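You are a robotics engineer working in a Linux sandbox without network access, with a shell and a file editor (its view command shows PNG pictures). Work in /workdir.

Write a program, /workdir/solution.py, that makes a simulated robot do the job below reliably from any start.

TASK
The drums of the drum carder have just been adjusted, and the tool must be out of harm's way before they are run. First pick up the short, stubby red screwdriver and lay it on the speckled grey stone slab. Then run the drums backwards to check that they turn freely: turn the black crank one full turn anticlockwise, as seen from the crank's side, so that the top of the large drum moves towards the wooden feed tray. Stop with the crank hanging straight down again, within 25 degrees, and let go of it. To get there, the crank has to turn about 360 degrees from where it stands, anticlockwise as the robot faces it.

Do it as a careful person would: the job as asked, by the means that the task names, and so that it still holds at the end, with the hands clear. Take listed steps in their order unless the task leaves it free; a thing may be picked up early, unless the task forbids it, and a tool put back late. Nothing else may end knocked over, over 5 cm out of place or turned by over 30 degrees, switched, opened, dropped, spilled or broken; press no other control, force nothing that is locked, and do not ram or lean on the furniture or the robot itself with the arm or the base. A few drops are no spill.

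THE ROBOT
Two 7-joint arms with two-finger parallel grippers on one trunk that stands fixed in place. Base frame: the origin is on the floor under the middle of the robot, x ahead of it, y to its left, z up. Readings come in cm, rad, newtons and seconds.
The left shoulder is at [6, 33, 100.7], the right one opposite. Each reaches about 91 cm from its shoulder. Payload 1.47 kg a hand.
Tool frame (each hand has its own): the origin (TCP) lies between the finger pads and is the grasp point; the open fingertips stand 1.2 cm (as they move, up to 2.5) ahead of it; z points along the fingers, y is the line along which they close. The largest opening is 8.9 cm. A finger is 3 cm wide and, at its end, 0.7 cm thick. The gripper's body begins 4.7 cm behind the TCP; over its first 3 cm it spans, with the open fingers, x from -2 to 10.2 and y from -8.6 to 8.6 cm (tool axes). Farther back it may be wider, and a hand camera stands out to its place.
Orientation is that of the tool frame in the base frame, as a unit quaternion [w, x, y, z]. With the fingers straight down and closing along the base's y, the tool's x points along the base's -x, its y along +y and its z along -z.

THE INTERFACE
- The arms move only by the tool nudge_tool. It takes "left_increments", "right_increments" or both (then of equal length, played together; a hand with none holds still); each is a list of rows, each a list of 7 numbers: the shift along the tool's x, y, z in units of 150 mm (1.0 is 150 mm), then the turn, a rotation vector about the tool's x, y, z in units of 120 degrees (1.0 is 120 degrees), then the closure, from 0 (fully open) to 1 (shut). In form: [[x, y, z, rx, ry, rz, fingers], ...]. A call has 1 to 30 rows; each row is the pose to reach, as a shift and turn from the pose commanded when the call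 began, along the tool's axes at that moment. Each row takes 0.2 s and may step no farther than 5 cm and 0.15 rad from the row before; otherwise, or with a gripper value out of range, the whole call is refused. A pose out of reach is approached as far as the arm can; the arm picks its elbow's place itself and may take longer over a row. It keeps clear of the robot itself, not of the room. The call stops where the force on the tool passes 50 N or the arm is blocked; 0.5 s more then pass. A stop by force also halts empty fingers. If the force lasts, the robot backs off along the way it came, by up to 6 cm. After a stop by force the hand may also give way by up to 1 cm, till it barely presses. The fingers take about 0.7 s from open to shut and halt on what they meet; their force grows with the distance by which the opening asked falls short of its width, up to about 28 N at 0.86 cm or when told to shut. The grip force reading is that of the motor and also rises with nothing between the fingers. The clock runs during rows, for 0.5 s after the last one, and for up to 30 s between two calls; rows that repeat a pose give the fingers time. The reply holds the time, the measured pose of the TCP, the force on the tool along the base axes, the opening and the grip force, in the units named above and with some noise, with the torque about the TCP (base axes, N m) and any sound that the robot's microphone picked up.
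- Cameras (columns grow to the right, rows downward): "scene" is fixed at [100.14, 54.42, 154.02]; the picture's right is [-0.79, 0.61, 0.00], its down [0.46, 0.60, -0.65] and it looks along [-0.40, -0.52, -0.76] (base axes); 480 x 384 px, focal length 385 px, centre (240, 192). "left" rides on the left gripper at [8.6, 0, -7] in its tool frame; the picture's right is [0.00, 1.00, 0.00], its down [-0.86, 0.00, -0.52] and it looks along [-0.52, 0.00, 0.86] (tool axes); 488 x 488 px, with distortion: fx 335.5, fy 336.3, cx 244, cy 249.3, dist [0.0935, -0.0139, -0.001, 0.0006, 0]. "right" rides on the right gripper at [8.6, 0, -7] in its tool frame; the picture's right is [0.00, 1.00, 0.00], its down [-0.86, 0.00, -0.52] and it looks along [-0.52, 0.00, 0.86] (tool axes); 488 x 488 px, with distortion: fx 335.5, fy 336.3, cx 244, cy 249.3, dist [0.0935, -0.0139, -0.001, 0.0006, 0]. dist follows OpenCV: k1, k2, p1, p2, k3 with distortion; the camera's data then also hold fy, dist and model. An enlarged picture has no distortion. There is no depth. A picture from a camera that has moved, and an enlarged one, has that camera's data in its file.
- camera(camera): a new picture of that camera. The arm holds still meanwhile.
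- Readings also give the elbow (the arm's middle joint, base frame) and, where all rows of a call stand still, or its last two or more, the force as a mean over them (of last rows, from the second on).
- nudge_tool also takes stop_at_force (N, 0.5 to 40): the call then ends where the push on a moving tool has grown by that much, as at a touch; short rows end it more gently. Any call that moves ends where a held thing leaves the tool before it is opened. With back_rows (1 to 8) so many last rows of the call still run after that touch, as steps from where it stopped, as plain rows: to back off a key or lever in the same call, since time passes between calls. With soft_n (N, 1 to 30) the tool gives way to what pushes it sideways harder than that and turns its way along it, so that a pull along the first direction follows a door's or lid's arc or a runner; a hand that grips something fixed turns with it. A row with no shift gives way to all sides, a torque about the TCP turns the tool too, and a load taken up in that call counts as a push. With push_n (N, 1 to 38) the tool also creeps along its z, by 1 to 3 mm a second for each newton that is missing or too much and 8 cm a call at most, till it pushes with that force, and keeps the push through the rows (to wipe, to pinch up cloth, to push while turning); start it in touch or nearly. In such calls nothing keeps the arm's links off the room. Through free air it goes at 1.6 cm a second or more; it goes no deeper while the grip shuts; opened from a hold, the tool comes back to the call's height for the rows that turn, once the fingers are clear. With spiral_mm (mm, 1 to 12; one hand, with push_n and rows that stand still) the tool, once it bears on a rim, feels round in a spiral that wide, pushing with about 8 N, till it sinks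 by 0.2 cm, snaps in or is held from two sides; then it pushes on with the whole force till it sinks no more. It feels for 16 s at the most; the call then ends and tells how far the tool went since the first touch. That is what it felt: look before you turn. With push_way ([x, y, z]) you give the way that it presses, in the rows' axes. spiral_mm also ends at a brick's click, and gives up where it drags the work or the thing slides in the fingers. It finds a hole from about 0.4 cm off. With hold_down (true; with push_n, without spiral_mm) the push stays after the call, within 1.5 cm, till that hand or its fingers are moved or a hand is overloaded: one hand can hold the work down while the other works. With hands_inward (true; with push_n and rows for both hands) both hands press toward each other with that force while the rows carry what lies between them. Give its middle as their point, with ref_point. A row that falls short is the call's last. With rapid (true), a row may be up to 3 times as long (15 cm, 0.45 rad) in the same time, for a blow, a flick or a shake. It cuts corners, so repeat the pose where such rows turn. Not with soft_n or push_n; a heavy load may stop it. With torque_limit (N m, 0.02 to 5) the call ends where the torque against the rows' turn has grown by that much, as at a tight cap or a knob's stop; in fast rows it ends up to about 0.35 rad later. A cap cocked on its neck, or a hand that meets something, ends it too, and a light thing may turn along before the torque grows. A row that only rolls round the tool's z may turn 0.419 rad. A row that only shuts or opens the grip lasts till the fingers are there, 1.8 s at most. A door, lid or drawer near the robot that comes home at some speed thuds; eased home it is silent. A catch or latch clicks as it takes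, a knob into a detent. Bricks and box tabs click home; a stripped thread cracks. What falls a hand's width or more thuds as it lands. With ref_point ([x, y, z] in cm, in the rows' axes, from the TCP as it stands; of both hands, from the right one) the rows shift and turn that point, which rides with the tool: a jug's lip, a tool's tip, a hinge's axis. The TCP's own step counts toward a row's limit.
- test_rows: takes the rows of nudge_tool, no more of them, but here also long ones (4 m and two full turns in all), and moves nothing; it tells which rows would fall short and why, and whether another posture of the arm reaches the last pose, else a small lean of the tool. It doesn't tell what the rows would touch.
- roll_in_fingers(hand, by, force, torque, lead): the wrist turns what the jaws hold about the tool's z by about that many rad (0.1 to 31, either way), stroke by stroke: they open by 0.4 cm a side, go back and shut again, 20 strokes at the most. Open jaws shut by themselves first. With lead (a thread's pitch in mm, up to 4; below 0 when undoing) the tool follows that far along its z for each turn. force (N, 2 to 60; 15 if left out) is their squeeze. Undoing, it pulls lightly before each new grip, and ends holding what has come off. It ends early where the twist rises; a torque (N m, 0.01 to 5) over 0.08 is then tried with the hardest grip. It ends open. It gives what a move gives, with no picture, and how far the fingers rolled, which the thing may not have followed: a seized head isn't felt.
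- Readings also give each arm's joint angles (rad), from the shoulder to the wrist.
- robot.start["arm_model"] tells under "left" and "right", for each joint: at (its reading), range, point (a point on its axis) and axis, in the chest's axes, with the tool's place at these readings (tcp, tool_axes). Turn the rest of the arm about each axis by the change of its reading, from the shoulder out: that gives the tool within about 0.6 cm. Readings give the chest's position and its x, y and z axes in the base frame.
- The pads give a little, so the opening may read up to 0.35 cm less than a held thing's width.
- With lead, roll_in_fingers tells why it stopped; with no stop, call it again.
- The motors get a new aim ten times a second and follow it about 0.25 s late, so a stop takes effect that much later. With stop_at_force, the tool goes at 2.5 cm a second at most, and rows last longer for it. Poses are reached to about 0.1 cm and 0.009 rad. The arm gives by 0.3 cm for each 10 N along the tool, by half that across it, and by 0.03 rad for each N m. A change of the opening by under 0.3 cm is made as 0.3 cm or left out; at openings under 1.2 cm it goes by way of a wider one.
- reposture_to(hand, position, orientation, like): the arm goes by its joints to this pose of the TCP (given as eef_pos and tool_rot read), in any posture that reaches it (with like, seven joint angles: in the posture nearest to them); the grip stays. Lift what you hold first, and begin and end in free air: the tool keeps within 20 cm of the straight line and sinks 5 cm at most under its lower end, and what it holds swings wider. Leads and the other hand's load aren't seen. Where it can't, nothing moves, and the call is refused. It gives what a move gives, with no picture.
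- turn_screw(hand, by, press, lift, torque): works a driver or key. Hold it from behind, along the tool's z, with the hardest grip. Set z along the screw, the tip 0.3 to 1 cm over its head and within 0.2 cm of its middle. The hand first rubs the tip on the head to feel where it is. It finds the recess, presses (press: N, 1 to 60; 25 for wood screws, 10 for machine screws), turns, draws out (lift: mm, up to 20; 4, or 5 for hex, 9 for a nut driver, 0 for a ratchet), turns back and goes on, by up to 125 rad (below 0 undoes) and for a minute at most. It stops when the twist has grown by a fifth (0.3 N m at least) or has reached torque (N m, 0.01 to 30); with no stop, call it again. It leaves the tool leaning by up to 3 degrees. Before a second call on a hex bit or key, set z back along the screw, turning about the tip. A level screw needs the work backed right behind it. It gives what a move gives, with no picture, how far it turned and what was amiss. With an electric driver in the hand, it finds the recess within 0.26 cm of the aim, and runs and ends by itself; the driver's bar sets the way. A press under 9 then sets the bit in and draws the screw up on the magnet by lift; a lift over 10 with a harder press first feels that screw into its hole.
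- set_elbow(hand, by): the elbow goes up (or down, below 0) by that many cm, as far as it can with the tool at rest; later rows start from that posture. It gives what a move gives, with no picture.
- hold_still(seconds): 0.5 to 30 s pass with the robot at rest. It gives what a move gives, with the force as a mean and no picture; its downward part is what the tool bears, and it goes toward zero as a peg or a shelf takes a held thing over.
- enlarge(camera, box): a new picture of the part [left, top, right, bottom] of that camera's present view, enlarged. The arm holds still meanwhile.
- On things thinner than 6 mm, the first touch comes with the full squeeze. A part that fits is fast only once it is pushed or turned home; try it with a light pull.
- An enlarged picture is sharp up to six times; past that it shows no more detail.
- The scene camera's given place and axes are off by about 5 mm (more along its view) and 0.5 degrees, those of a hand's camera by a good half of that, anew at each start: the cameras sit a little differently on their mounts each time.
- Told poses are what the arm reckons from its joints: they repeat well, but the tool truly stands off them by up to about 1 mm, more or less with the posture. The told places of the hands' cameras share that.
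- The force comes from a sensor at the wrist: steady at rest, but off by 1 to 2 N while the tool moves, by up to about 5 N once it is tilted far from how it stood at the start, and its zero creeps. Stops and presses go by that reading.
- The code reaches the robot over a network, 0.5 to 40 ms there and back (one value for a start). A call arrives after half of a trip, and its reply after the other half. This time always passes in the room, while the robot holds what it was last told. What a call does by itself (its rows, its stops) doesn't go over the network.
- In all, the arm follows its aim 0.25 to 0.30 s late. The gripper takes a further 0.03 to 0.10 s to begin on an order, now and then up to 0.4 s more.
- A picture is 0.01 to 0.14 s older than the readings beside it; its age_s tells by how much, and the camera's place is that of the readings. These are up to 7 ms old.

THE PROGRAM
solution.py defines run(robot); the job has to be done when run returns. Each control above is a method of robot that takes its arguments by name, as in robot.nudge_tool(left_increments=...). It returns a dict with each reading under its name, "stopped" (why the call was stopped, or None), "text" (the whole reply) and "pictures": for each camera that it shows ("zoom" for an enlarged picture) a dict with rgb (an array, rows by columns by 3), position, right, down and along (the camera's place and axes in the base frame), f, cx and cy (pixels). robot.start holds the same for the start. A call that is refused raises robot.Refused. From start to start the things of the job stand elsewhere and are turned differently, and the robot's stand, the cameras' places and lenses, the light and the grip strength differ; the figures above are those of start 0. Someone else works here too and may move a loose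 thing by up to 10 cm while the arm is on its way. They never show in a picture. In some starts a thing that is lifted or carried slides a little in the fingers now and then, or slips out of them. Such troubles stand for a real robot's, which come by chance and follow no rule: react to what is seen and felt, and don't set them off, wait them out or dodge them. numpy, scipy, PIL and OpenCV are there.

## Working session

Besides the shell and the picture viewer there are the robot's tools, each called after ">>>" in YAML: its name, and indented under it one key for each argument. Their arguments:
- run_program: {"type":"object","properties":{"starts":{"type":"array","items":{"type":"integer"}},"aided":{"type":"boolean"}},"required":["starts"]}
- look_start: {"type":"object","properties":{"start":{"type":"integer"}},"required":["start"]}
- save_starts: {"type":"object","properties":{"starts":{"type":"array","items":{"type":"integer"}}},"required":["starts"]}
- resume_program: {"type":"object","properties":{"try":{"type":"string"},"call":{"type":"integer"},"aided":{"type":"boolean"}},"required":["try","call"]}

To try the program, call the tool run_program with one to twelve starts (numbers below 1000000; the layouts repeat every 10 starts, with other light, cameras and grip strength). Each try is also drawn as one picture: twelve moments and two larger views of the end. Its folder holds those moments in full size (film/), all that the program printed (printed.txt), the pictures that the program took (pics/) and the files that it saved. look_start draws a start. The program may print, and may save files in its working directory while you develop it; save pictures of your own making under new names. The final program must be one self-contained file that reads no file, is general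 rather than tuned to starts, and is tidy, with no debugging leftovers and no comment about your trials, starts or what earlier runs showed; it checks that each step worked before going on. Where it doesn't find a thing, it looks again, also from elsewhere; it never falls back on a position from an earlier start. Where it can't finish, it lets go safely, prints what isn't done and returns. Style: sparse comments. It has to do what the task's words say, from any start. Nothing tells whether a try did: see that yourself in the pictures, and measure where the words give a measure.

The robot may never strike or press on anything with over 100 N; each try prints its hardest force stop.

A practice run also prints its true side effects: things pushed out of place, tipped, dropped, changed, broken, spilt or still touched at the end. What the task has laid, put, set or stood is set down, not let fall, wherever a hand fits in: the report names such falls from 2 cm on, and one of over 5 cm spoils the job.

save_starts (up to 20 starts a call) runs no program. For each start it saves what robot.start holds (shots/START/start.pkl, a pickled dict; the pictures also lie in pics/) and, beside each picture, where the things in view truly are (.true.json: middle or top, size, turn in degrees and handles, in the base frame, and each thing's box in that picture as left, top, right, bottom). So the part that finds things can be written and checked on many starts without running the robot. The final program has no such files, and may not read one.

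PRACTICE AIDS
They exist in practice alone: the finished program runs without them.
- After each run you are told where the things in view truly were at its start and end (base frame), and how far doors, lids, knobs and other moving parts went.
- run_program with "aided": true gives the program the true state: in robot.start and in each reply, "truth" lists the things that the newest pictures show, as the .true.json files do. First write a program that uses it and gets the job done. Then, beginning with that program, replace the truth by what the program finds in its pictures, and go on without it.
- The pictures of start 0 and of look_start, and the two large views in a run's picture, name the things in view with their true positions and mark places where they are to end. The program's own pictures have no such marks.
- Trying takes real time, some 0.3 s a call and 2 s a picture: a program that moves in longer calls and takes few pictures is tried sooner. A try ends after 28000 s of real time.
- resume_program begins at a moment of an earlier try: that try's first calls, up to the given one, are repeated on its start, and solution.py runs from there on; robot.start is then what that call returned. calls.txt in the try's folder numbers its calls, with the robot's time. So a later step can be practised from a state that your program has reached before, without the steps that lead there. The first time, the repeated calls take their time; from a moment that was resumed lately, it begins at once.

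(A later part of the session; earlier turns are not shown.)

>>> run_program:
  starts: [300,301,302,303,304,305,306,307,308,309]

```text
start 300: the program ran to its end; ended at 103 s after 49 calls; force stops 0; side effects: none; picture: runs/021_start300/film.png
truly, at the start (base frame, cm): stubby screwdriver middle [80.3, -9.9, 85.9], turned 135.0 degrees; granite slab middle [72.4, 27.5, 80.8], turned 11.0 degrees; crank middle [52.3, -15.7, 87.0], turned to 0.0 degrees (shut 0.0, open 360.0); crank side rear block screw middle [53.8, -20.1, 93.2], turned to -0.0 degrees (shut 0.0, open 360.0); yellow hold-down lever middle [46.6, -29.7, 88.8], turned to 0.0 degrees (shut 0.0, open 90.0); crank side bearing block middle [55.1, -18.7, 91.1], slid to -0.08 (shut -0.2, open 0.4); hold-down jaw middle [48.6, -27.7, 87.9], slid to -0.01 (shut -0.1, open 0.2); crank side front block screw middle [59.0, -14.9, 93.2], turned to -0.0 degrees (shut 0.0, open 360.0); crank grip middle [47.5, -12.9, 79.8], turned to 0.0 degrees (shut 0.0, open 360.0); rear cap screw middle [63.5, -10.3, 92.9], turned to -0.0 degrees (shut 0.0, open 360.0); ink pad middle [36.1, 26.9, 80.8], turned 135.0 degrees; fibre guard middle [64.8, -11.4, 92.9], slid to 0.0 (shut 0.0, open 0.8); fibre guard screw middle [64.8, -11.5, 92.8], turned to -0.0 degrees (shut 0.0, open 360.0); large drum middle [64.7, -27.5, 90.0], turned to 0.0 degrees (shut 0.0, open 360.0); front cap screw middle [68.3, -5.4, 92.9], turned to -0.0 degrees (shut 0.0, open 360.0); sponge middle [51.6, 38.9, 81.6]
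truly, at the end (base frame, cm): stubby screwdriver middle [72.8, 28.4, 82.9], turned 135.0 degrees; granite slab middle [72.4, 27.5, 80.8], turned 11.0 degrees; crank middle [52.3, -15.7, 87.0], turned to -359.3 degrees (shut 0.0, open 360.0); crank side rear block screw middle [53.8, -20.1, 93.2], turned to 0.0 degrees (shut 0.0, open 360.0); yellow hold-down lever middle [46.6, -29.7, 88.8], turned to 0.0 degrees (shut 0.0, open 90.0); crank side bearing block middle [55.1, -18.7, 91.1], slid to -0.08 (shut -0.2, open 0.4); hold-down jaw middle [48.6, -27.7, 87.9], slid to -0.01 (shut -0.1, open 0.2); large drum middle [64.7, -27.5, 90.0], turned to -359.3 degrees (shut 0.0, open 360.0); crank side front block screw middle [59.0, -14.9, 93.2], turned to 0.0 degrees (shut 0.0, open 360.0); pulley side bearing block middle [74.0, -37.7, 91.1], slid to 0.01 (shut -0.2, open 0.4); fibre guard middle [64.8, -11.4, 92.9], slid to 0.0 (shut 0.0, open 0.8); fibre guard screw middle [64.8, -11.5, 92.8], turned to 0.0 degrees (shut 0.0, open 360.0); sponge middle [51.6, 38.9, 81.6]; drum carder middle [70.8, -21.8, 87.7], turned 135.0 degrees; small drum middle [75.3, -18.7, 88.9], turned to -71.9 degrees (shut 0.0, open 360.0); ink pad middle [36.1, 26.9, 80.8], turned 135.0 degrees
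truly, parts that move: crank turns from 0 (shut) to 360 (open) degrees: 0 at the start, -359.3 to 0.1 on the way, -359.3 at the end; crank side rear block screw turns from 0 (shut) to 360 (open) degrees: -0 at the start, -0 to -0 on the way, 0 at the end; yellow hold-down lever turns from 0 (shut) to 90 (open) degrees: 0 at the start, 0 to 0 on the way, 0 at the end; crank side bearing block slides from -2 (shut) to 4 (open) mm: -0.8 at the start, -0.8 to -0.8 on the way, -0.8 at the end; hold-down jaw slides from -1 (shut) to 2 (open) mm: -0.1 at the start, -0.1 to -0.1 on the way, -0.1 at the end; crank side front block screw turns from 0 (shut) to 360 (open) degrees: -0 at the start, -0 to -0 on the way, 0 at the end; crank grip turns from 0 (shut) to 360 (open) degrees: 0 at the start, -359.7 to 0 on the way, -359.7 at the end; rear cap screw turns from 0 (shut) to 360 (open) degrees: -0 at the start, -0 to -0 on the way, 0 at the end

start 301: the program ran to its end; ended at 111 s after 55 calls; force stops 0; side effects: none; picture: runs/021_start301/film.png
truly, at the start (base frame, cm): stubby screwdriver middle [76.8, 0.7, 85.9], turned 135.0 degrees; granite slab middle [70.2, 39.1, 80.8], turned 76.0 degrees; crank middle [48.7, -5.1, 87.0], turned to 0.0 degrees (shut 0.0, open 360.0); crank side rear block screw middle [50.2, -9.5, 93.2], turned to -0.0 degrees (shut 0.0, open 360.0); yellow hold-down lever middle [43.1, -19.1, 88.8], turned to 0.0 degrees (shut 0.0, open 90.0); crank side bearing block middle [51.6, -8.1, 91.1], slid to -0.08 (shut -0.2, open 0.4); hold-down jaw middle [45.1, -17.1, 87.9], slid to -0.01 (shut -0.1, open 0.2); crank side front block screw middle [55.4, -4.3, 93.2], turned to -0.0 degrees (shut 0.0, open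 360.0); rear cap screw middle [60.0, 0.4, 92.9], turned to -0.0 degrees (shut 0.0, open 360.0); fibre guard middle [61.3, -0.8, 92.9], slid to 0.0 (shut 0.0, open 0.8); fibre guard screw middle [61.3, -0.9, 92.8], turned to -0.0 degrees (shut 0.0, open 360.0); large drum middle [61.2, -16.9, 90.0], turned to 0.0 degrees (shut 0.0, open 360.0); crank grip middle [44.0, -2.3, 79.8], turned to 0.0 degrees (shut 0.0, open 360.0); ink pad middle [32.5, 37.5, 80.8], turned 135.0 degrees; drum carder middle [67.3, -11.2, 87.7], turned 135.0 degrees; pulley side rear block screw middle [69.2, -28.4, 93.2], turned to -0.0 degrees (shut 0.0, open 360.0)
truly, at the end (base frame, cm): stubby screwdriver middle [70.2, 38.6, 82.9], turned 134.0 degrees; granite slab middle [70.2, 39.1, 80.8], turned 76.0 degrees; crank middle [48.8, -5.1, 87.0], turned to -359.6 degrees (shut 0.0, open 360.0); pulley side rear block screw middle [69.2, -28.4, 93.2], turned to 0.0 degrees (shut 0.0, open 360.0); pulley side bearing block middle [70.4, -27.1, 91.1], slid to 0.01 (shut -0.2, open 0.4); yellow hold-down lever middle [43.1, -19.1, 88.8], turned to 0.0 degrees (shut 0.0, open 90.0); large drum middle [61.2, -16.9, 90.0], turned to -359.6 degrees (shut 0.0, open 360.0); pulley side front block screw middle [74.4, -23.2, 93.2], turned to 0.0 degrees (shut 0.0, open 360.0); hold-down jaw middle [45.1, -17.1, 87.9], slid to -0.01 (shut -0.1, open 0.2); crank side bearing block middle [51.6, -8.1, 91.1], slid to -0.08 (shut -0.2, open 0.4); crank side front block screw middle [55.4, -4.3, 93.2], turned to 0.0 degrees (shut 0.0, open 360.0); sponge middle [48.1, 49.5, 81.6]; fibre guard middle [61.3, -0.8, 92.9], slid to 0.0 (shut 0.0, open 0.8); ink pad middle [32.5, 37.5, 80.8], turned 135.0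 degrees; drum carder middle [67.3, -11.2, 87.7], turned 135.0 degrees; small drum middle [71.8, -8.1, 88.9], turned to -71.9 degrees (shut 0.0, open 360.0)
truly, parts that move: crank turns from 0 (shut) to 360 (open) degrees: 0 at the start, -359.6 to 0.3 on the way, -359.6 at the end; crank side rear block screw turns from 0 (shut) to 360 (open) degrees: -0 at the start, -0 to -0 on the way, 0 at the end; yellow hold-down lever turns from 0 (shut) to 90 (open) degrees: 0 at the start, 0 to 0 on the way, 0 at the end; crank side bearing block slides from -2 (shut) to 4 (open) mm: -0.8 at the start, -0.8 to -0.8 on the way, -0.8 at the end; hold-down jaw slides from -1 (shut) to 2 (open) mm: -0.1 at the start, -0.1 to -0.1 on the way, -0.1 at the end; crank side front block screw turns from 0 (shut) to 360 (open) degrees: -0 at the start, -0 to -0 on the way, 0 at the end; rear cap screw turns from 0 (shut) to 360 (open) degrees: -0 at the start, -0 to -0 on the way, 0 at the end; fibre guard slides from 0 (shut) to 8 (open) mm: 0 at the start, 0 to 0 on the way, 0 at the end

start 302: the program ran to its end; ended at 100 s after 48 calls; force stops 0; side effects: none; picture: runs/021_start302/film.png
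truly, at the start (base frame, cm): stubby screwdriver middle [73.2, -9.9, 85.9], turned 135.0 degrees; granite slab middle [54.6, 14.3, 80.8], turned 3.0 degrees; crank middle [45.2, -15.7, 87.0], turned to 0.0 degrees (shut 0.0, open 360.0); crank side rear block screw middle [46.7, -20.1, 93.2], turned to -0.0 degrees (shut 0.0, open 360.0); yellow hold-down lever middle [39.6, -29.7, 88.8], turned to 0.0 degrees (shut 0.0, open 90.0); hold-down jaw middle [41.5, -27.7, 87.9], slid to -0.01 (shut -0.1, open 0.2); crank side bearing block middle [48.0, -18.7, 91.1], slid to -0.08 (shut -0.2, open 0.4); crank side front block screw middle [51.9, -14.9, 93.2], turned to -0.0 degrees (shut 0.0, open 360.0); large drum middle [57.6, -27.5, 90.0], turned to 0.0 degrees (shut 0.0, open 360.0); rear cap screw middle [56.5, -10.3, 92.9], turned to -0.0 degrees (shut 0.0, open 360.0); fibre guard middle [57.8, -11.4, 92.9], slid to 0.0 (shut 0.0, open 0.8); fibre guard screw middle [57.8, -11.5, 92.8], turned to -0.0 degrees (shut 0.0, open 360.0); crank grip middle [40.5, -12.9, 79.8], turned to 0.0 degrees (shut 0.0, open 360.0); ink pad middle [29.0, 26.9, 80.8], turned 135.0 degrees; drum carder middle [63.8, -21.8, 87.7], turned 135.0 degrees; pulley side bearing block middle [66.9, -37.7, 91.1], slid to 0.01 (shut -0.2, open 0.4)
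truly, at the end (base frame, cm): stubby screwdriver middle [54.4, 14.0, 82.9], turned 135.0 degrees; granite slab middle [54.6, 14.3, 80.8], turned 3.0 degrees; crank middle [45.2, -15.7, 87.0], turned to -359.6 degrees (shut 0.0, open 360.0); crank side rear block screw middle [46.7, -20.1, 93.2], turned to 0.0 degrees (shut 0.0, open 360.0); pulley side rear block screw middle [65.7, -39.0, 93.2], turned to 0.0 degrees (shut 0.0, open 360.0); large drum middle [57.6, -27.5, 90.0], turned to -359.6 degrees (shut 0.0, open 360.0); crank side front block screw middle [51.9, -14.9, 93.2], turned to 0.0 degrees (shut 0.0, open 360.0); crank side bearing block middle [48.0, -18.7, 91.1], slid to -0.08 (shut -0.2, open 0.4); pulley side bearing block middle [66.9, -37.7, 91.1], slid to 0.01 (shut -0.2, open 0.4); pulley side front block screw middle [70.8, -33.8, 93.2], turned to 0.0 degrees (shut 0.0, open 360.0); yellow hold-down lever middle [39.6, -29.7, 88.8], turned to 0.0 degrees (shut 0.0, open 90.0); hold-down jaw middle [41.5, -27.7, 87.9], slid to -0.01 (shut -0.1, open 0.2); fibre guard middle [57.8, -11.4, 92.9], slid to 0.0 (shut 0.0, open 0.8); fibre guard screw middle [57.8, -11.5, 92.8], turned to 0.0 degrees (shut 0.0, open 360.0); rear cap screw middle [56.5, -10.3, 92.9], turned to 0.0 degrees (shut 0.0, open 360.0); small drum middle [68.2, -18.7, 88.9], turned to -71.9 degrees (shut 0.0, open 360.0)
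truly, parts that move: crank turns from 0 (shut) to 360 (open) degrees: 0 at the start, -359.6 to 0.2 on the way, -359.6 at the end; crank side rear block screw turns from 0 (shut) to 360 (open) degrees: -0 at the start, -0 to -0 on the way, 0 at the end; yellow hold-down lever turns from 0 (shut) to 90 (open) degrees: 0 at the start, 0 to 0 on the way, 0 at the end; hold-down jaw slides from -1 (shut) to 2 (open) mm: -0.1 at the start, -0.1 to -0.1 on the way, -0.1 at the end; crank side bearing block slides from -2 (shut) to 4 (open) mm: -0.8 at the start, -0.8 to -0.8 on the way, -0.8 at the end; crank side front block screw turns from 0 (shut) to 360 (open) degrees: -0 at the start, -0 to -0 on the way, 0 at the end; large drum turns from 0 (shut) to 360 (open) degrees: 0 at the start, -359.6 to 0.2 on the way, -359.6 at the end; rear cap screw turns from 0 (shut) to 360 (open) degrees: -0 at the start, -0 to -0 on the way, 0 at the end

start 303: the program ran to its end; ended at 99 s after 48 calls; force stops 0; side effects: none; picture: runs/021_start303/film.png
truly, at the start (base frame, cm): stubby screwdriver middle [80.3, -2.8, 85.9], turned 135.0 degrees; granite slab middle [59.8, 20.3, 80.8], turned 2.0 degrees; crank middle [52.3, -8.6, 87.0], turned to 0.0 degrees (shut 0.0, open 360.0); crank side rear block screw middle [53.8, -13.0, 93.2], turned to -0.0 degrees (shut 0.0, open 360.0); yellow hold-down lever middle [46.6, -22.7, 88.8], turned to 0.0 degrees (shut 0.0, open 90.0); hold-down jaw middle [48.6, -20.6, 87.9], slid to -0.01 (shut -0.1, open 0.2); crank side bearing block middle [55.1, -11.6, 91.1], slid to -0.08 (shut -0.2, open 0.4); crank side front block screw middle [59.0, -7.8, 93.2], turned to -0.0 degrees (shut 0.0, open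 360.0); ink pad middle [36.1, 34.0, 80.8], turned 135.0 degrees; rear cap screw middle [63.5, -3.2, 92.9], turned to -0.0 degrees (shut 0.0, open 360.0); crank grip middle [47.5, -5.8, 79.8], turned to 0.0 degrees (shut 0.0, open 360.0); fibre guard middle [64.8, -4.3, 92.9], slid to 0.0 (shut 0.0, open 0.8); fibre guard screw middle [64.8, -4.5, 92.8], turned to -0.0 degrees (shut 0.0, open 360.0); large drum middle [64.7, -20.4, 90.0], turned to 0.0 degrees (shut 0.0, open 360.0); front cap screw middle [68.3, 1.7, 92.9], turned to -0.0 degrees (shut 0.0, open 360.0); sponge middle [51.6, 46.0, 81.6]
truly, at the end (base frame, cm): stubby screwdriver middle [57.7, 21.2, 82.9], turned 135.0 degrees; granite slab middle [59.8, 20.3, 80.8], turned 2.0 degrees; crank middle [52.3, -8.6, 87.0], turned to -359.2 degrees (shut 0.0, open 360.0); yellow hold-down lever middle [46.6, -22.7, 88.8], turned to 0.0 degrees (shut 0.0, open 90.0); crank side rear block screw middle [53.8, -13.0, 93.2], turned to 0.0 degrees (shut 0.0, open 360.0); hold-down jaw middle [48.6, -20.6, 87.9], slid to -0.01 (shut -0.1, open 0.2); large drum middle [64.7, -20.4, 90.0], turned to -359.2 degrees (shut 0.0, open 360.0); crank side bearing block middle [55.1, -11.6, 91.1], slid to -0.08 (shut -0.2, open 0.4); pulley side bearing block middle [74.0, -30.6, 91.1], slid to 0.01 (shut -0.2, open 0.4); crank side front block screw middle [59.0, -7.8, 93.2], turned to 0.0 degrees (shut 0.0, open 360.0); sponge middle [51.6, 46.0, 81.6]; fibre guard middle [64.8, -4.3, 92.9], slid to 0.0 (shut 0.0, open 0.8); ink pad middle [36.1, 34.0, 80.8], turned 135.0 degrees; drum carder middle [70.8, -14.7, 87.7], turned 135.0 degrees; small drum middle [75.3, -11.7, 88.9], turned to -71.8 degrees (shut 0.0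, open 360.0)
truly, parts that move: crank turns from 0 (shut) to 360 (open) degrees: 0 at the start, -359.2 to 0.6 on the way, -359.2 at the end; crank side rear block screw turns from 0 (shut) to 360 (open) degrees: -0 at the start, -0 to -0 on the way, 0 at the end; yellow hold-down lever turns from 0 (shut) to 90 (open) degrees: 0 at the start, 0 to 0 on the way, 0 at the end; hold-down jaw slides from -1 (shut) to 2 (open) mm: -0.1 at the start, -0.1 to -0.1 on the way, -0.1 at the end; crank side bearing block slides from -2 (shut) to 4 (open) mm: -0.8 at the start, -0.8 to -0.8 on the way, -0.8 at the end; crank side front block screw turns from 0 (shut) to 360 (open) degrees: -0 at the start, -0 to -0 on the way, 0 at the end; rear cap screw turns from 0 (shut) to 360 (open) degrees: -0 at the start, -0 to -0 on the way, 0 at the end; crank grip turns from 0 (shut) to 360 (open) degrees: 0 at the start, -359.7 to 0.3 on the way, -359.7 at the end

start 304: the program ran to its end; ended at 99 s after 48 calls; force stops 0; side effects: none; picture: runs/021_start304/film.png
truly, at the start (base frame, cm): stubby screwdriver middle [80.3, -2.8, 85.9], turned 135.0 degrees; granite slab middle [81.2, 38.9, 80.8], turned 39.0 degrees; crank middle [52.3, -8.6, 87.0], turned to 0.0 degrees (shut 0.0, open 360.0); crank side rear block screw middle [53.8, -13.0, 93.2], turned to -0.0 degrees (shut 0.0, open 360.0); crank side bearing block middle [55.1, -11.6, 91.1], slid to -0.08 (shut -0.2, open 0.4); yellow hold-down lever middle [46.6, -22.7, 88.8], turned to 0.0 degrees (shut 0.0, open 90.0); hold-down jaw middle [48.6, -20.6, 87.9], slid to -0.01 (shut -0.1, open 0.2); crank side front block screw middle [59.0, -7.8, 93.2], turned to -0.0 degrees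 (shut 0.0, open 360.0); crank grip middle [47.5, -5.8, 79.8], turned to 0.0 degrees (shut 0.0, open 360.0); rear cap screw middle [63.5, -3.2, 92.9], turned to -0.0 degrees (shut 0.0, open 360.0); fibre guard middle [64.8, -4.3, 92.9], slid to 0.0 (shut 0.0, open 0.8); fibre guard screw middle [64.8, -4.5, 92.8], turned to -0.0 degrees (shut 0.0, open 360.0); large drum middle [64.7, -20.4, 90.0], turned to 0.0 degrees (shut 0.0, open 360.0); front cap screw middle [68.3, 1.7, 92.9], turned to -0.0 degrees (shut 0.0, open 360.0); ink pad middle [36.1, 34.0, 80.8], turned 135.0 degrees; drum carder middle [70.8, -14.7, 87.7], turned 135.0 degrees
truly, at the end (base frame, cm): stubby screwdriver middle [80.0, 37.8, 82.9], turned 135.0 degrees; granite slab middle [81.2, 38.9, 80.8], turned 39.0 degrees; crank middle [52.3, -8.6, 87.0], turned to -359.3 degrees (shut 0.0, open 360.0); yellow hold-down lever middle [46.6, -22.7, 88.8], turned to 0.0 degrees (shut 0.0, open 90.0); hold-down jaw middle [48.6, -20.6, 87.9], slid to -0.01 (shut -0.1, open 0.2); large drum middle [64.7, -20.4, 90.0], turned to -359.3 degrees (shut 0.0, open 360.0); crank side bearing block middle [55.1, -11.6, 91.1], slid to -0.08 (shut -0.2, open 0.4); pulley side bearing block middle [74.0, -30.6, 91.1], slid to 0.01 (shut -0.2, open 0.4); crank side front block screw middle [59.0, -7.8, 93.2], turned to 0.0 degrees (shut 0.0, open 360.0); sponge middle [51.6, 46.0, 81.6]; fibre guard middle [64.8, -4.3, 92.9], slid to 0.0 (shut 0.0, open 0.8); ink pad middle [36.1, 34.0, 80.8], turned 135.0 degrees; drum carder middle [70.8, -14.7, 87.7], turned 135.0 degrees; small drum middle [75.3, -11.7, 88.9], turned to -71.9 degrees (shut 0.0, open 360.0)
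truly, parts that move: crank turns from 0 (shut) to 360 (open) degrees: 0 at the start, -359.3 to 0.7 on the way, -359.3 at the end; crank side rear block screw turns from 0 (shut) to 360 (open) degrees: -0 at the start, -0 to -0 on the way, 0 at the end; crank side bearing block slides from -2 (shut) to 4 (open) mm: -0.8 at the start, -0.8 to -0.8 on the way, -0.8 at the end; yellow hold-down lever turns from 0 (shut) to 90 (open) degrees: 0 at the start, 0 to 0 on the way, 0 at the end; hold-down jaw slides from -1 (shut) to 2 (open) mm: -0.1 at the start, -0.1 to -0.1 on the way, -0.1 at the end; crank side front block screw turns from 0 (shut) to 360 (open) degrees: -0 at the start, -0 to -0 on the way, 0 at the end; crank grip turns from 0 (shut) to 360 (open) degrees: 0 at the start, -360 to 0.2 on the way, -359.9 at the end; rear cap screw turns from 0 (shut) to 360 (open) degrees: -0 at the start, -0 to -0 on the way, 0 at the end

start 305: the program ran to its end; ended at 146 s after 85 calls; force stops 0; side effects: none; picture: runs/021_start305/film.png
truly, at the start (base frame, cm): stubby screwdriver middle [73.2, -9.9, 85.9], turned 135.0 degrees; granite slab middle [50.2, 12.0, 80.8], turned 138.0 degrees; crank middle [45.2, -15.7, 87.0], turned to 0.0 degrees (shut 0.0, open 360.0); crank side rear block screw middle [46.7, -20.1, 93.2], turned to -0.0 degrees (shut 0.0, open 360.0); crank side bearing block middle [48.0, -18.7, 91.1], slid to -0.08 (shut -0.2, open 0.4); yellow hold-down lever middle [39.6, -29.7, 88.8], turned to 0.0 degrees (shut 0.0, open 90.0); hold-down jaw middle [41.5, -27.7, 87.9], slid to -0.01 (shut -0.1, open 0.2); crank side front block screw middle [51.9, -14.9, 93.2], turned to -0.0 degrees (shut 0.0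, open 360.0); large drum middle [57.6, -27.5, 90.0], turned to 0.0 degrees (shut 0.0, open 360.0); rear cap screw middle [56.5, -10.3, 92.9], turned to -0.0 degrees (shut 0.0, open 360.0); fibre guard middle [57.8, -11.4, 92.9], slid to 0.0 (shut 0.0, open 0.8); fibre guard screw middle [57.8, -11.5, 92.8], turned to -0.0 degrees (shut 0.0, open 360.0); crank grip middle [40.5, -12.9, 79.8], turned to 0.0 degrees (shut 0.0, open 360.0); front cap screw middle [61.2, -5.4, 92.9], turned to -0.0 degrees (shut 0.0, open 360.0); drum carder middle [63.8, -21.8, 87.7], turned 135.0 degrees; small drum middle [68.2, -18.7, 88.9], turned to 0.0 degrees (shut 0.0, open 360.0)
truly, at the end (base frame, cm): stubby screwdriver middle [52.2, 11.8, 82.9], turned 134.0 degrees; granite slab middle [50.2, 12.0, 80.8], turned 138.0 degrees; crank middle [45.3, -15.7, 87.0], turned to -358.8 degrees (shut 0.0, open 360.0); crank side rear block screw middle [46.7, -20.1, 93.2], turned to -0.0 degrees (shut 0.0, open 360.0); pulley side rear block screw middle [65.7, -39.0, 93.2], turned to -0.0 degrees (shut 0.0, open 360.0); large drum middle [57.6, -27.5, 90.0], turned to -358.8 degrees (shut 0.0, open 360.0); crank side front block screw middle [51.9, -14.9, 93.2], turned to 0.0 degrees (shut 0.0, open 360.0); crank side bearing block middle [48.0, -18.7, 91.1], slid to -0.08 (shut -0.2, open 0.4); pulley side bearing block middle [66.9, -37.7, 91.1], slid to 0.01 (shut -0.2, open 0.4); yellow hold-down lever middle [39.6, -29.7, 88.8], turned to 0.0 degrees (shut 0.0, open 90.0); hold-down jaw middle [41.5, -27.7, 87.9], slid to -0.01 (shut -0.1, open 0.2); fibre guard middle [57.8, -11.4, 92.9], slid to 0.0 (shut 0.0, open 0.8); fibre guard screw middle [57.8, -11.5, 92.8], turned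 to -0.0 degrees (shut 0.0, open 360.0); rear cap screw middle [56.5, -10.3, 92.9], turned to -0.0 degrees (shut 0.0, open 360.0); small drum middle [68.2, -18.7, 88.9], turned to -71.8 degrees (shut 0.0, open 360.0); drum carder middle [63.8, -21.8, 87.7], turned 135.0 degrees
truly, parts that move: crank turns from 0 (shut) to 360 (open) degrees: 0 at the start, -358.8 to 1.3 on the way, -358.8 at the end; crank side rear block screw turns from 0 (shut) to 360 (open) degrees: -0 at the start, -0 to -0 on the way, -0 at the end; crank side bearing block slides from -2 (shut) to 4 (open) mm: -0.8 at the start, -0.8 to -0.8 on the way, -0.8 at the end; yellow hold-down lever turns from 0 (shut) to 90 (open) degrees: 0 at the start, 0 to 0 on the way, 0 at the end; hold-down jaw slides from -1 (shut) to 2 (open) mm: -0.1 at the start, -0.1 to -0.1 on the way, -0.1 at the end; crank side front block screw turns from 0 (shut) to 360 (open) degrees: -0 at the start, -0 to -0 on the way, 0 at the end; large drum turns from 0 (shut) to 360 (open) degrees: 0 at the start, -358.8 to 1.3 on the way, -358.8 at the end; rear cap screw turns from 0 (shut) to 360 (open) degrees: -0 at the start, -0 to -0 on the way, -0 at the end

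start 306: the program ran to its end; ended at 110 s after 55 calls; force stops 0; side effects: none; picture: runs/021_start306/film.png
truly, at the start (base frame, cm): stubby screwdriver middle [73.2, -9.9, 85.9], turned 135.0 degrees; granite slab middle [47.1, 14.2, 80.8], turned -42.0 degrees; crank middle [45.2, -15.7, 87.0], turned to 0.0 degrees (shut 0.0, open 360.0); crank side rear block screw middle [46.7, -20.1, 93.2], turned to -0.0 degrees (shut 0.0, open 360.0); yellow hold-down lever middle [39.6, -29.7, 88.8], turned to 0.0 degrees (shut 0.0, open 90.0); hold-down jaw middle [41.5, -27.7, 87.9], slid to -0.01 (shut -0.1, open 0.2); crank side bearing block middle [48.0, -18.7, 91.1], slid to -0.08 (shut -0.2, open 0.4); crank side front block screw middle [51.9, -14.9, 93.2], turned to -0.0 degrees (shut 0.0, open 360.0); large drum middle [57.6, -27.5, 90.0], turned to 0.0 degrees (shut 0.0, open 360.0); fibre guard screw middle [57.8, -11.5, 92.8], turned to -0.0 degrees (shut 0.0, open 360.0); fibre guard middle [57.8, -11.4, 92.9], slid to 0.0 (shut 0.0, open 0.8); rear cap screw middle [56.5, -10.3, 92.9], turned to -0.0 degrees (shut 0.0, open 360.0); pulley side bearing block middle [66.9, -37.7, 91.1], slid to 0.01 (shut -0.2, open 0.4); drum carder middle [63.8, -21.8, 87.7], turned 135.0 degrees; pulley side front block screw middle [70.8, -33.8, 93.2], turned to -0.0 degrees (shut 0.0, open 360.0); crank grip middle [40.5, -12.9, 79.8], turned to 0.0 degrees (shut 0.0, open 360.0)
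truly, at the end (base frame, cm): stubby screwdriver middle [47.4, 15.8, 82.9], turned 139.0 degrees; granite slab middle [47.1, 14.2, 80.8], turned -42.0 degrees; crank middle [45.2, -15.7, 87.0], turned to -359.1 degrees (shut 0.0, open 360.0); crank side rear block screw middle [46.7, -20.1, 93.2], turned to 0.0 degrees (shut 0.0, open 360.0); pulley side rear block screw middle [65.6, -39.0, 93.2], turned to 0.0 degrees (shut 0.0, open 360.0); large drum middle [57.6, -27.5, 90.0], turned to -359.1 degrees (shut 0.0, open 360.0); crank side bearing block middle [48.0, -18.7, 91.1], slid to -0.08 (shut -0.2, open 0.4); crank side front block screw middle [51.9, -14.9, 93.2], turned to 0.0 degrees (shut 0.0, open 360.0); pulley side bearing block middle [66.9, -37.7, 91.1], slid to 0.01 (shut -0.2, open 0.4); pulley side front block screw middle [70.8, -33.8, 93.2], turned to 0.0 degrees (shut 0.0, open 360.0); yellow hold-down lever middle [39.6, -29.7, 88.8], turned to 0.0 degrees (shut 0.0, open 90.0); hold-down jaw middle [41.5, -27.7, 87.9], slid to -0.01 (shut -0.1, open 0.2); fibre guard middle [57.8, -11.4, 92.9], slid to 0.0 (shut 0.0, open 0.8); fibre guard screw middle [57.8, -11.5, 92.8], turned to 0.0 degrees (shut 0.0, open 360.0); rear cap screw middle [56.5, -10.3, 92.9], turned to 0.0 degrees (shut 0.0, open 360.0); small drum middle [68.2, -18.7, 88.9], turned to -71.8 degrees (shut 0.0, open 360.0)
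truly, parts that move: crank turns from 0 (shut) to 360 (open) degrees: 0 at the start, -359.1 to 0.9 on the way, -359.1 at the end; crank side rear block screw turns from 0 (shut) to 360 (open) degrees: -0 at the start, -0 to -0 on the way, 0 at the end; yellow hold-down lever turns from 0 (shut) to 90 (open) degrees: 0 at the start, 0 to 0 on the way, 0 at the end; hold-down jaw slides from -1 (shut) to 2 (open) mm: -0.1 at the start, -0.1 to -0.1 on the way, -0.1 at the end; crank side bearing block slides from -2 (shut) to 4 (open) mm: -0.8 at the start, -0.8 to -0.8 on the way, -0.8 at the end; crank side front block screw turns from 0 (shut) to 360 (open) degrees: -0 at the start, -0 to -0 on the way, 0 at the end; large drum turns from 0 (shut) to 360 (open) degrees: 0 at the start, -359.1 to 0.9 on the way, -359.1 at the end; fibre guard screw turns from 0 (shut) to 360 (open) degrees: -0 at the start, -0 to -0 on the way, 0 at the end

start 307: the program ran to its end; ended at 98 s after 47 calls; force stops 0; side effects: none; picture: runs/021_start307/film.png
truly, at the start (base frame, cm): stubby screwdriver middle [73.2, -9.9, 85.9], turned 135.0 degrees; granite slab middle [55.5, 18.0, 80.8], turned 58.0 degrees; crank middle [45.2, -15.7, 87.0], turned to 0.0 degrees (shut 0.0, open 360.0); crank side rear block screw middle [46.7, -20.1, 93.2], turned to -0.0 degrees (shut 0.0, open 360.0); crank side bearing block middle [48.0, -18.7, 91.1], slid to -0.08 (shut -0.2, open 0.4); crank side front block screw middle [51.9, -14.9, 93.2], turned to -0.0 degrees (shut 0.0, open 360.0); yellow hold-down lever middle [39.6, -29.7, 88.8], turned to 0.0 degrees (shut 0.0, open 90.0); hold-down jaw middle [41.5, -27.7, 87.9], slid to -0.01 (shut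 -0.1, open 0.2); rear cap screw middle [56.5, -10.3, 92.9], turned to -0.0 degrees (shut 0.0, open 360.0); fibre guard middle [57.8, -11.4, 92.9], slid to 0.0 (shut 0.0, open 0.8); fibre guard screw middle [57.8, -11.5, 92.8], turned to -0.0 degrees (shut 0.0, open 360.0); large drum middle [57.6, -27.5, 90.0], turned to 0.0 degrees (shut 0.0, open 360.0); front cap screw middle [61.2, -5.4, 92.9], turned to -0.0 degrees (shut 0.0, open 360.0); crank grip middle [40.5, -12.9, 79.8], turned to 0.0 degrees (shut 0.0, open 360.0); ink pad middle [29.0, 26.9, 80.8], turned 135.0 degrees; drum carder middle [63.8, -21.8, 87.7], turned 135.0 degrees
truly, at the end (base frame, cm): stubby screwdriver middle [55.0, 16.5, 82.9], turned 135.0 degrees; granite slab middle [55.5, 18.0, 80.8], turned 58.0 degrees; crank middle [45.2, -15.7, 87.0], turned to -359.8 degrees (shut 0.0, open 360.0); crank side rear block screw middle [46.7, -20.1, 93.2], turned to 0.0 degrees (shut 0.0, open 360.0); pulley side rear block screw middle [65.7, -39.0, 93.2], turned to 0.0 degrees (shut 0.0, open 360.0); large drum middle [57.6, -27.5, 90.0], turned to -359.8 degrees (shut 0.0, open 360.0); crank side front block screw middle [51.9, -14.9, 93.2], turned to 0.0 degrees (shut 0.0, open 360.0); crank side bearing block middle [48.0, -18.7, 91.1], slid to -0.08 (shut -0.2, open 0.4); pulley side bearing block middle [66.9, -37.7, 91.1], slid to 0.01 (shut -0.2, open 0.4); pulley side front block screw middle [70.8, -33.8, 93.2], turned to 0.0 degrees (shut 0.0, open 360.0); yellow hold-down lever middle [39.6, -29.7, 88.8], turned to 0.0 degrees (shut 0.0, open 90.0); hold-down jaw middle [41.5, -27.7, 87.9], slid to -0.01 (shut -0.1, open 0.2); fibre guard middle [57.8, -11.4, 92.9], slid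 to 0.0 (shut 0.0, open 0.8); fibre guard screw middle [57.8, -11.5, 92.8], turned to -0.0 degrees (shut 0.0, open 360.0); rear cap screw middle [56.5, -10.3, 92.9], turned to -0.0 degrees (shut 0.0, open 360.0); small drum middle [68.2, -18.7, 88.9], turned to -72.0 degrees (shut 0.0, open 360.0)
truly, parts that move: crank turns from 0 (shut) to 360 (open) degrees: 0 at the start, -359.8 to 0 on the way, -359.8 at the end; crank side rear block screw turns from 0 (shut) to 360 (open) degrees: -0 at the start, -0 to -0 on the way, 0 at the end; crank side bearing block slides from -2 (shut) to 4 (open) mm: -0.8 at the start, -0.8 to -0.8 on the way, -0.8 at the end; crank side front block screw turns from 0 (shut) to 360 (open) degrees: -0 at the start, -0 to -0 on the way, 0 at the end; yellow hold-down lever turns from 0 (shut) to 90 (open) degrees: 0 at the start, 0 to 0 on the way, 0 at the end; hold-down jaw slides from -1 (shut) to 2 (open) mm: -0.1 at the start, -0.1 to -0.1 on the way, -0.1 at the end; rear cap screw turns from 0 (shut) to 360 (open) degrees: -0 at the start, -0 to -0 on the way, -0 at the end; fibre guard slides from 0 (shut) to 8 (open) mm: 0 at the start, 0 to 0 on the way, 0 at the end

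start 308: the program ran to its end; ended at 112 s after 55 calls; force stops 0; side effects: none; picture: runs/021_start308/film.png
truly, at the start (base frame, cm): stubby screwdriver middle [76.8, 0.7, 85.9], turned 135.0 degrees; granite slab middle [70.0, 32.5, 80.8], turned 36.0 degrees; crank middle [48.7, -5.1, 87.0], turned to 0.0 degrees (shut 0.0, open 360.0); crank side rear block screw middle [50.2, -9.5, 93.2], turned to -0.0 degrees (shut 0.0, open 360.0); yellow hold-down lever middle [43.1, -19.1, 88.8], turned to 0.0 degrees (shut 0.0, open 90.0); hold-down jaw middle [45.1, -17.1, 87.9], slid to -0.01 (shut -0.1, open 0.2); crank side bearing block middle [51.6, -8.1, 91.1], slid to -0.08 (shut -0.2, open 0.4); crank side front block screw middle [55.4, -4.3, 93.2], turned to -0.0 degrees (shut 0.0, open 360.0); rear cap screw middle [60.0, 0.4, 92.9], turned to -0.0 degrees (shut 0.0, open 360.0); front cap screw middle [64.8, 5.2, 92.9], turned to -0.0 degrees (shut 0.0, open 360.0); fibre guard middle [61.3, -0.8, 92.9], slid to 0.0 (shut 0.0, open 0.8); fibre guard screw middle [61.3, -0.9, 92.8], turned to -0.0 degrees (shut 0.0, open 360.0); large drum middle [61.2, -16.9, 90.0], turned to 0.0 degrees (shut 0.0, open 360.0); crank grip middle [44.0, -2.3, 79.8], turned to 0.0 degrees (shut 0.0, open 360.0); ink pad middle [32.5, 37.5, 80.8], turned 135.0 degrees; drum carder middle [67.3, -11.2, 87.7], turned 135.0 degrees
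truly, at the end (base frame, cm): stubby screwdriver middle [70.8, 32.8, 82.9], turned 135.0 degrees; granite slab middle [70.0, 32.5, 80.8], turned 36.0 degrees; crank middle [48.8, -5.1, 87.0], turned to -359.5 degrees (shut 0.0, open 360.0); pulley side rear block screw middle [69.2, -28.4, 93.2], turned to 0.0 degrees (shut 0.0, open 360.0); pulley side bearing block middle [70.4, -27.1, 91.1], slid to 0.01 (shut -0.2, open 0.4); yellow hold-down lever middle [43.1, -19.1, 88.8], turned to 0.0 degrees (shut 0.0, open 90.0); large drum middle [61.2, -16.9, 90.0], turned to -359.5 degrees (shut 0.0, open 360.0); pulley side front block screw middle [74.4, -23.2, 93.2], turned to 0.0 degrees (shut 0.0, open 360.0); hold-down jaw middle [45.1, -17.1, 87.9], slid to -0.01 (shut -0.1, open 0.2); crank side bearing block middle [51.6, -8.1, 91.1], slid to -0.08 (shut -0.2, open 0.4); crank side front block screw middle [55.4, -4.3, 93.2], turned to 0.0 degrees (shut 0.0, open 360.0); sponge middle [48.1, 49.5, 81.6]; fibre guard middle [61.3, -0.8, 92.9], slid to -0.0 (shut 0.0, open 0.8); ink pad middle [32.5, 37.5, 80.8], turned 135.0 degrees; drum carder middle [67.3, -11.2, 87.7], turned 135.0 degrees; small drum middle [71.8, -8.1, 88.9], turned to -71.9 degrees (shut 0.0, open 360.0)
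truly, parts that move: crank turns from 0 (shut) to 360 (open) degrees: 0 at the start, -359.7 to 0.5 on the way, -359.5 at the end; crank side rear block screw turns from 0 (shut) to 360 (open) degrees: -0 at the start, -0 to -0 on the way, 0 at the end; yellow hold-down lever turns from 0 (shut) to 90 (open) degrees: 0 at the start, 0 to 0 on the way, 0 at the end; hold-down jaw slides from -1 (shut) to 2 (open) mm: -0.1 at the start, -0.1 to -0.1 on the way, -0.1 at the end; crank side bearing block slides from -2 (shut) to 4 (open) mm: -0.8 at the start, -0.8 to -0.8 on the way, -0.8 at the end; crank side front block screw turns from 0 (shut) to 360 (open) degrees: -0 at the start, -0 to -0 on the way, 0 at the end; rear cap screw turns from 0 (shut) to 360 (open) degrees: -0 at the start, -0 to -0 on the way, 0 at the end; front cap screw turns from 0 (shut) to 360 (open) degrees: -0 at the start, -0 to -0 on the way, 0 at the end

start 309: the program ran to its end; ended at 97 s after 47 calls; force stops 0; side effects: none; picture: runs/021_start309/film.png
truly, at the start (base frame, cm): stubby screwdriver middle [83.8, -6.3, 85.9], turned 135.0 degrees; granite slab middle [80.4, 30.9, 80.8], turned -20.0 degrees; crank middle [55.8, -12.2, 87.0], turned to 0.0 degrees (shut 0.0, open 360.0); yellow hold-down lever middle [50.2, -26.2, 88.8], turned to 0.0 degrees (shut 0.0, open 90.0); crank side rear block screw middle [57.3, -16.5, 93.2], turned to -0.0 degrees (shut 0.0, open 360.0); hold-down jaw middle [52.1, -24.1, 87.9], slid to -0.01 (shut -0.1, open 0.2); crank side bearing block middle [58.6, -15.2, 91.1], slid to -0.08 (shut -0.2, open 0.4); crank side front block screw middle [62.5, -11.3, 93.2], turned to -0.0 degrees (shut 0.0, open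 360.0); ink pad middle [39.6, 30.4, 80.8], turned 135.0 degrees; crank grip middle [51.1, -9.3, 79.8], turned to 0.0 degrees (shut 0.0, open 360.0); rear cap screw middle [67.1, -6.7, 92.9], turned to -0.0 degrees (shut 0.0, open 360.0); fibre guard middle [68.4, -7.9, 92.9], slid to 0.0 (shut 0.0, open 0.8); fibre guard screw middle [68.4, -8.0, 92.8], turned to -0.0 degrees (shut 0.0, open 360.0); large drum middle [68.2, -23.9, 90.0], turned to 0.0 degrees (shut 0.0, open 360.0); front cap screw middle [71.8, -1.9, 92.9], turned to -0.0 degrees (shut 0.0, open 360.0); sponge middle [55.2, 42.4, 81.6]
truly, at the end (base frame, cm): stubby screwdriver middle [80.5, 30.4, 82.9], turned 135.0 degrees; granite slab middle [80.4, 30.9, 80.8], turned -20.0 degrees; crank middle [55.9, -12.1, 87.0], turned to -358.7 degrees (shut 0.0, open 360.0); yellow hold-down lever middle [50.2, -26.2, 88.8], turned to 0.0 degrees (shut 0.0, open 90.0); crank side rear block screw middle [57.3, -16.5, 93.2], turned to 0.0 degrees (shut 0.0, open 360.0); hold-down jaw middle [52.1, -24.1, 87.9], slid to -0.01 (shut -0.1, open 0.2); crank side bearing block middle [58.6, -15.2, 91.1], slid to -0.08 (shut -0.2, open 0.4); large drum middle [68.2, -23.9, 90.0], turned to -358.7 degrees (shut 0.0, open 360.0); sponge middle [55.2, 42.4, 81.6]; fibre guard middle [68.4, -7.9, 92.9], slid to 0.0 (shut 0.0, open 0.8); ink pad middle [39.6, 30.4, 80.8], turned 135.0 degrees; drum carder middle [74.4, -18.3, 87.7], turned 135.0 degrees; small drum middle [78.8, -15.2, 88.9], turned to -71.7 degrees (shut 0.0, open 360.0)
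truly, parts that move: crank turns from 0 (shut) to 360 (open) degrees: 0 at the start, -358.7 to 1.1 on the way, -358.7 at the end; yellow hold-down lever turns from 0 (shut) to 90 (open) degrees: 0 at the start, 0 to 0 on the way, 0 at the end; crank side rear block screw turns from 0 (shut) to 360 (open) degrees: -0 at the start, -0 to -0 on the way, 0 at the end; hold-down jaw slides from -1 (shut) to 2 (open) mm: -0.1 at the start, -0.1 to -0.1 on the way, -0.1 at the end; crank side bearing block slides from -2 (shut) to 4 (open) mm: -0.8 at the start, -0.8 to -0.8 on the way, -0.8 at the end; crank side front block screw turns from 0 (shut) to 360 (open) degrees: -0 at the start, -0 to -0 on the way, 0 at the end; crank grip turns from 0 (shut) to 360 (open) degrees: 0 at the start, -359.3 to 0.5 on the way, -359.3 at the end; rear cap screw turns from 0 (shut) to 360 (open) degrees: -0 at the start, -0 to -0 on the way, 0 at the end
```

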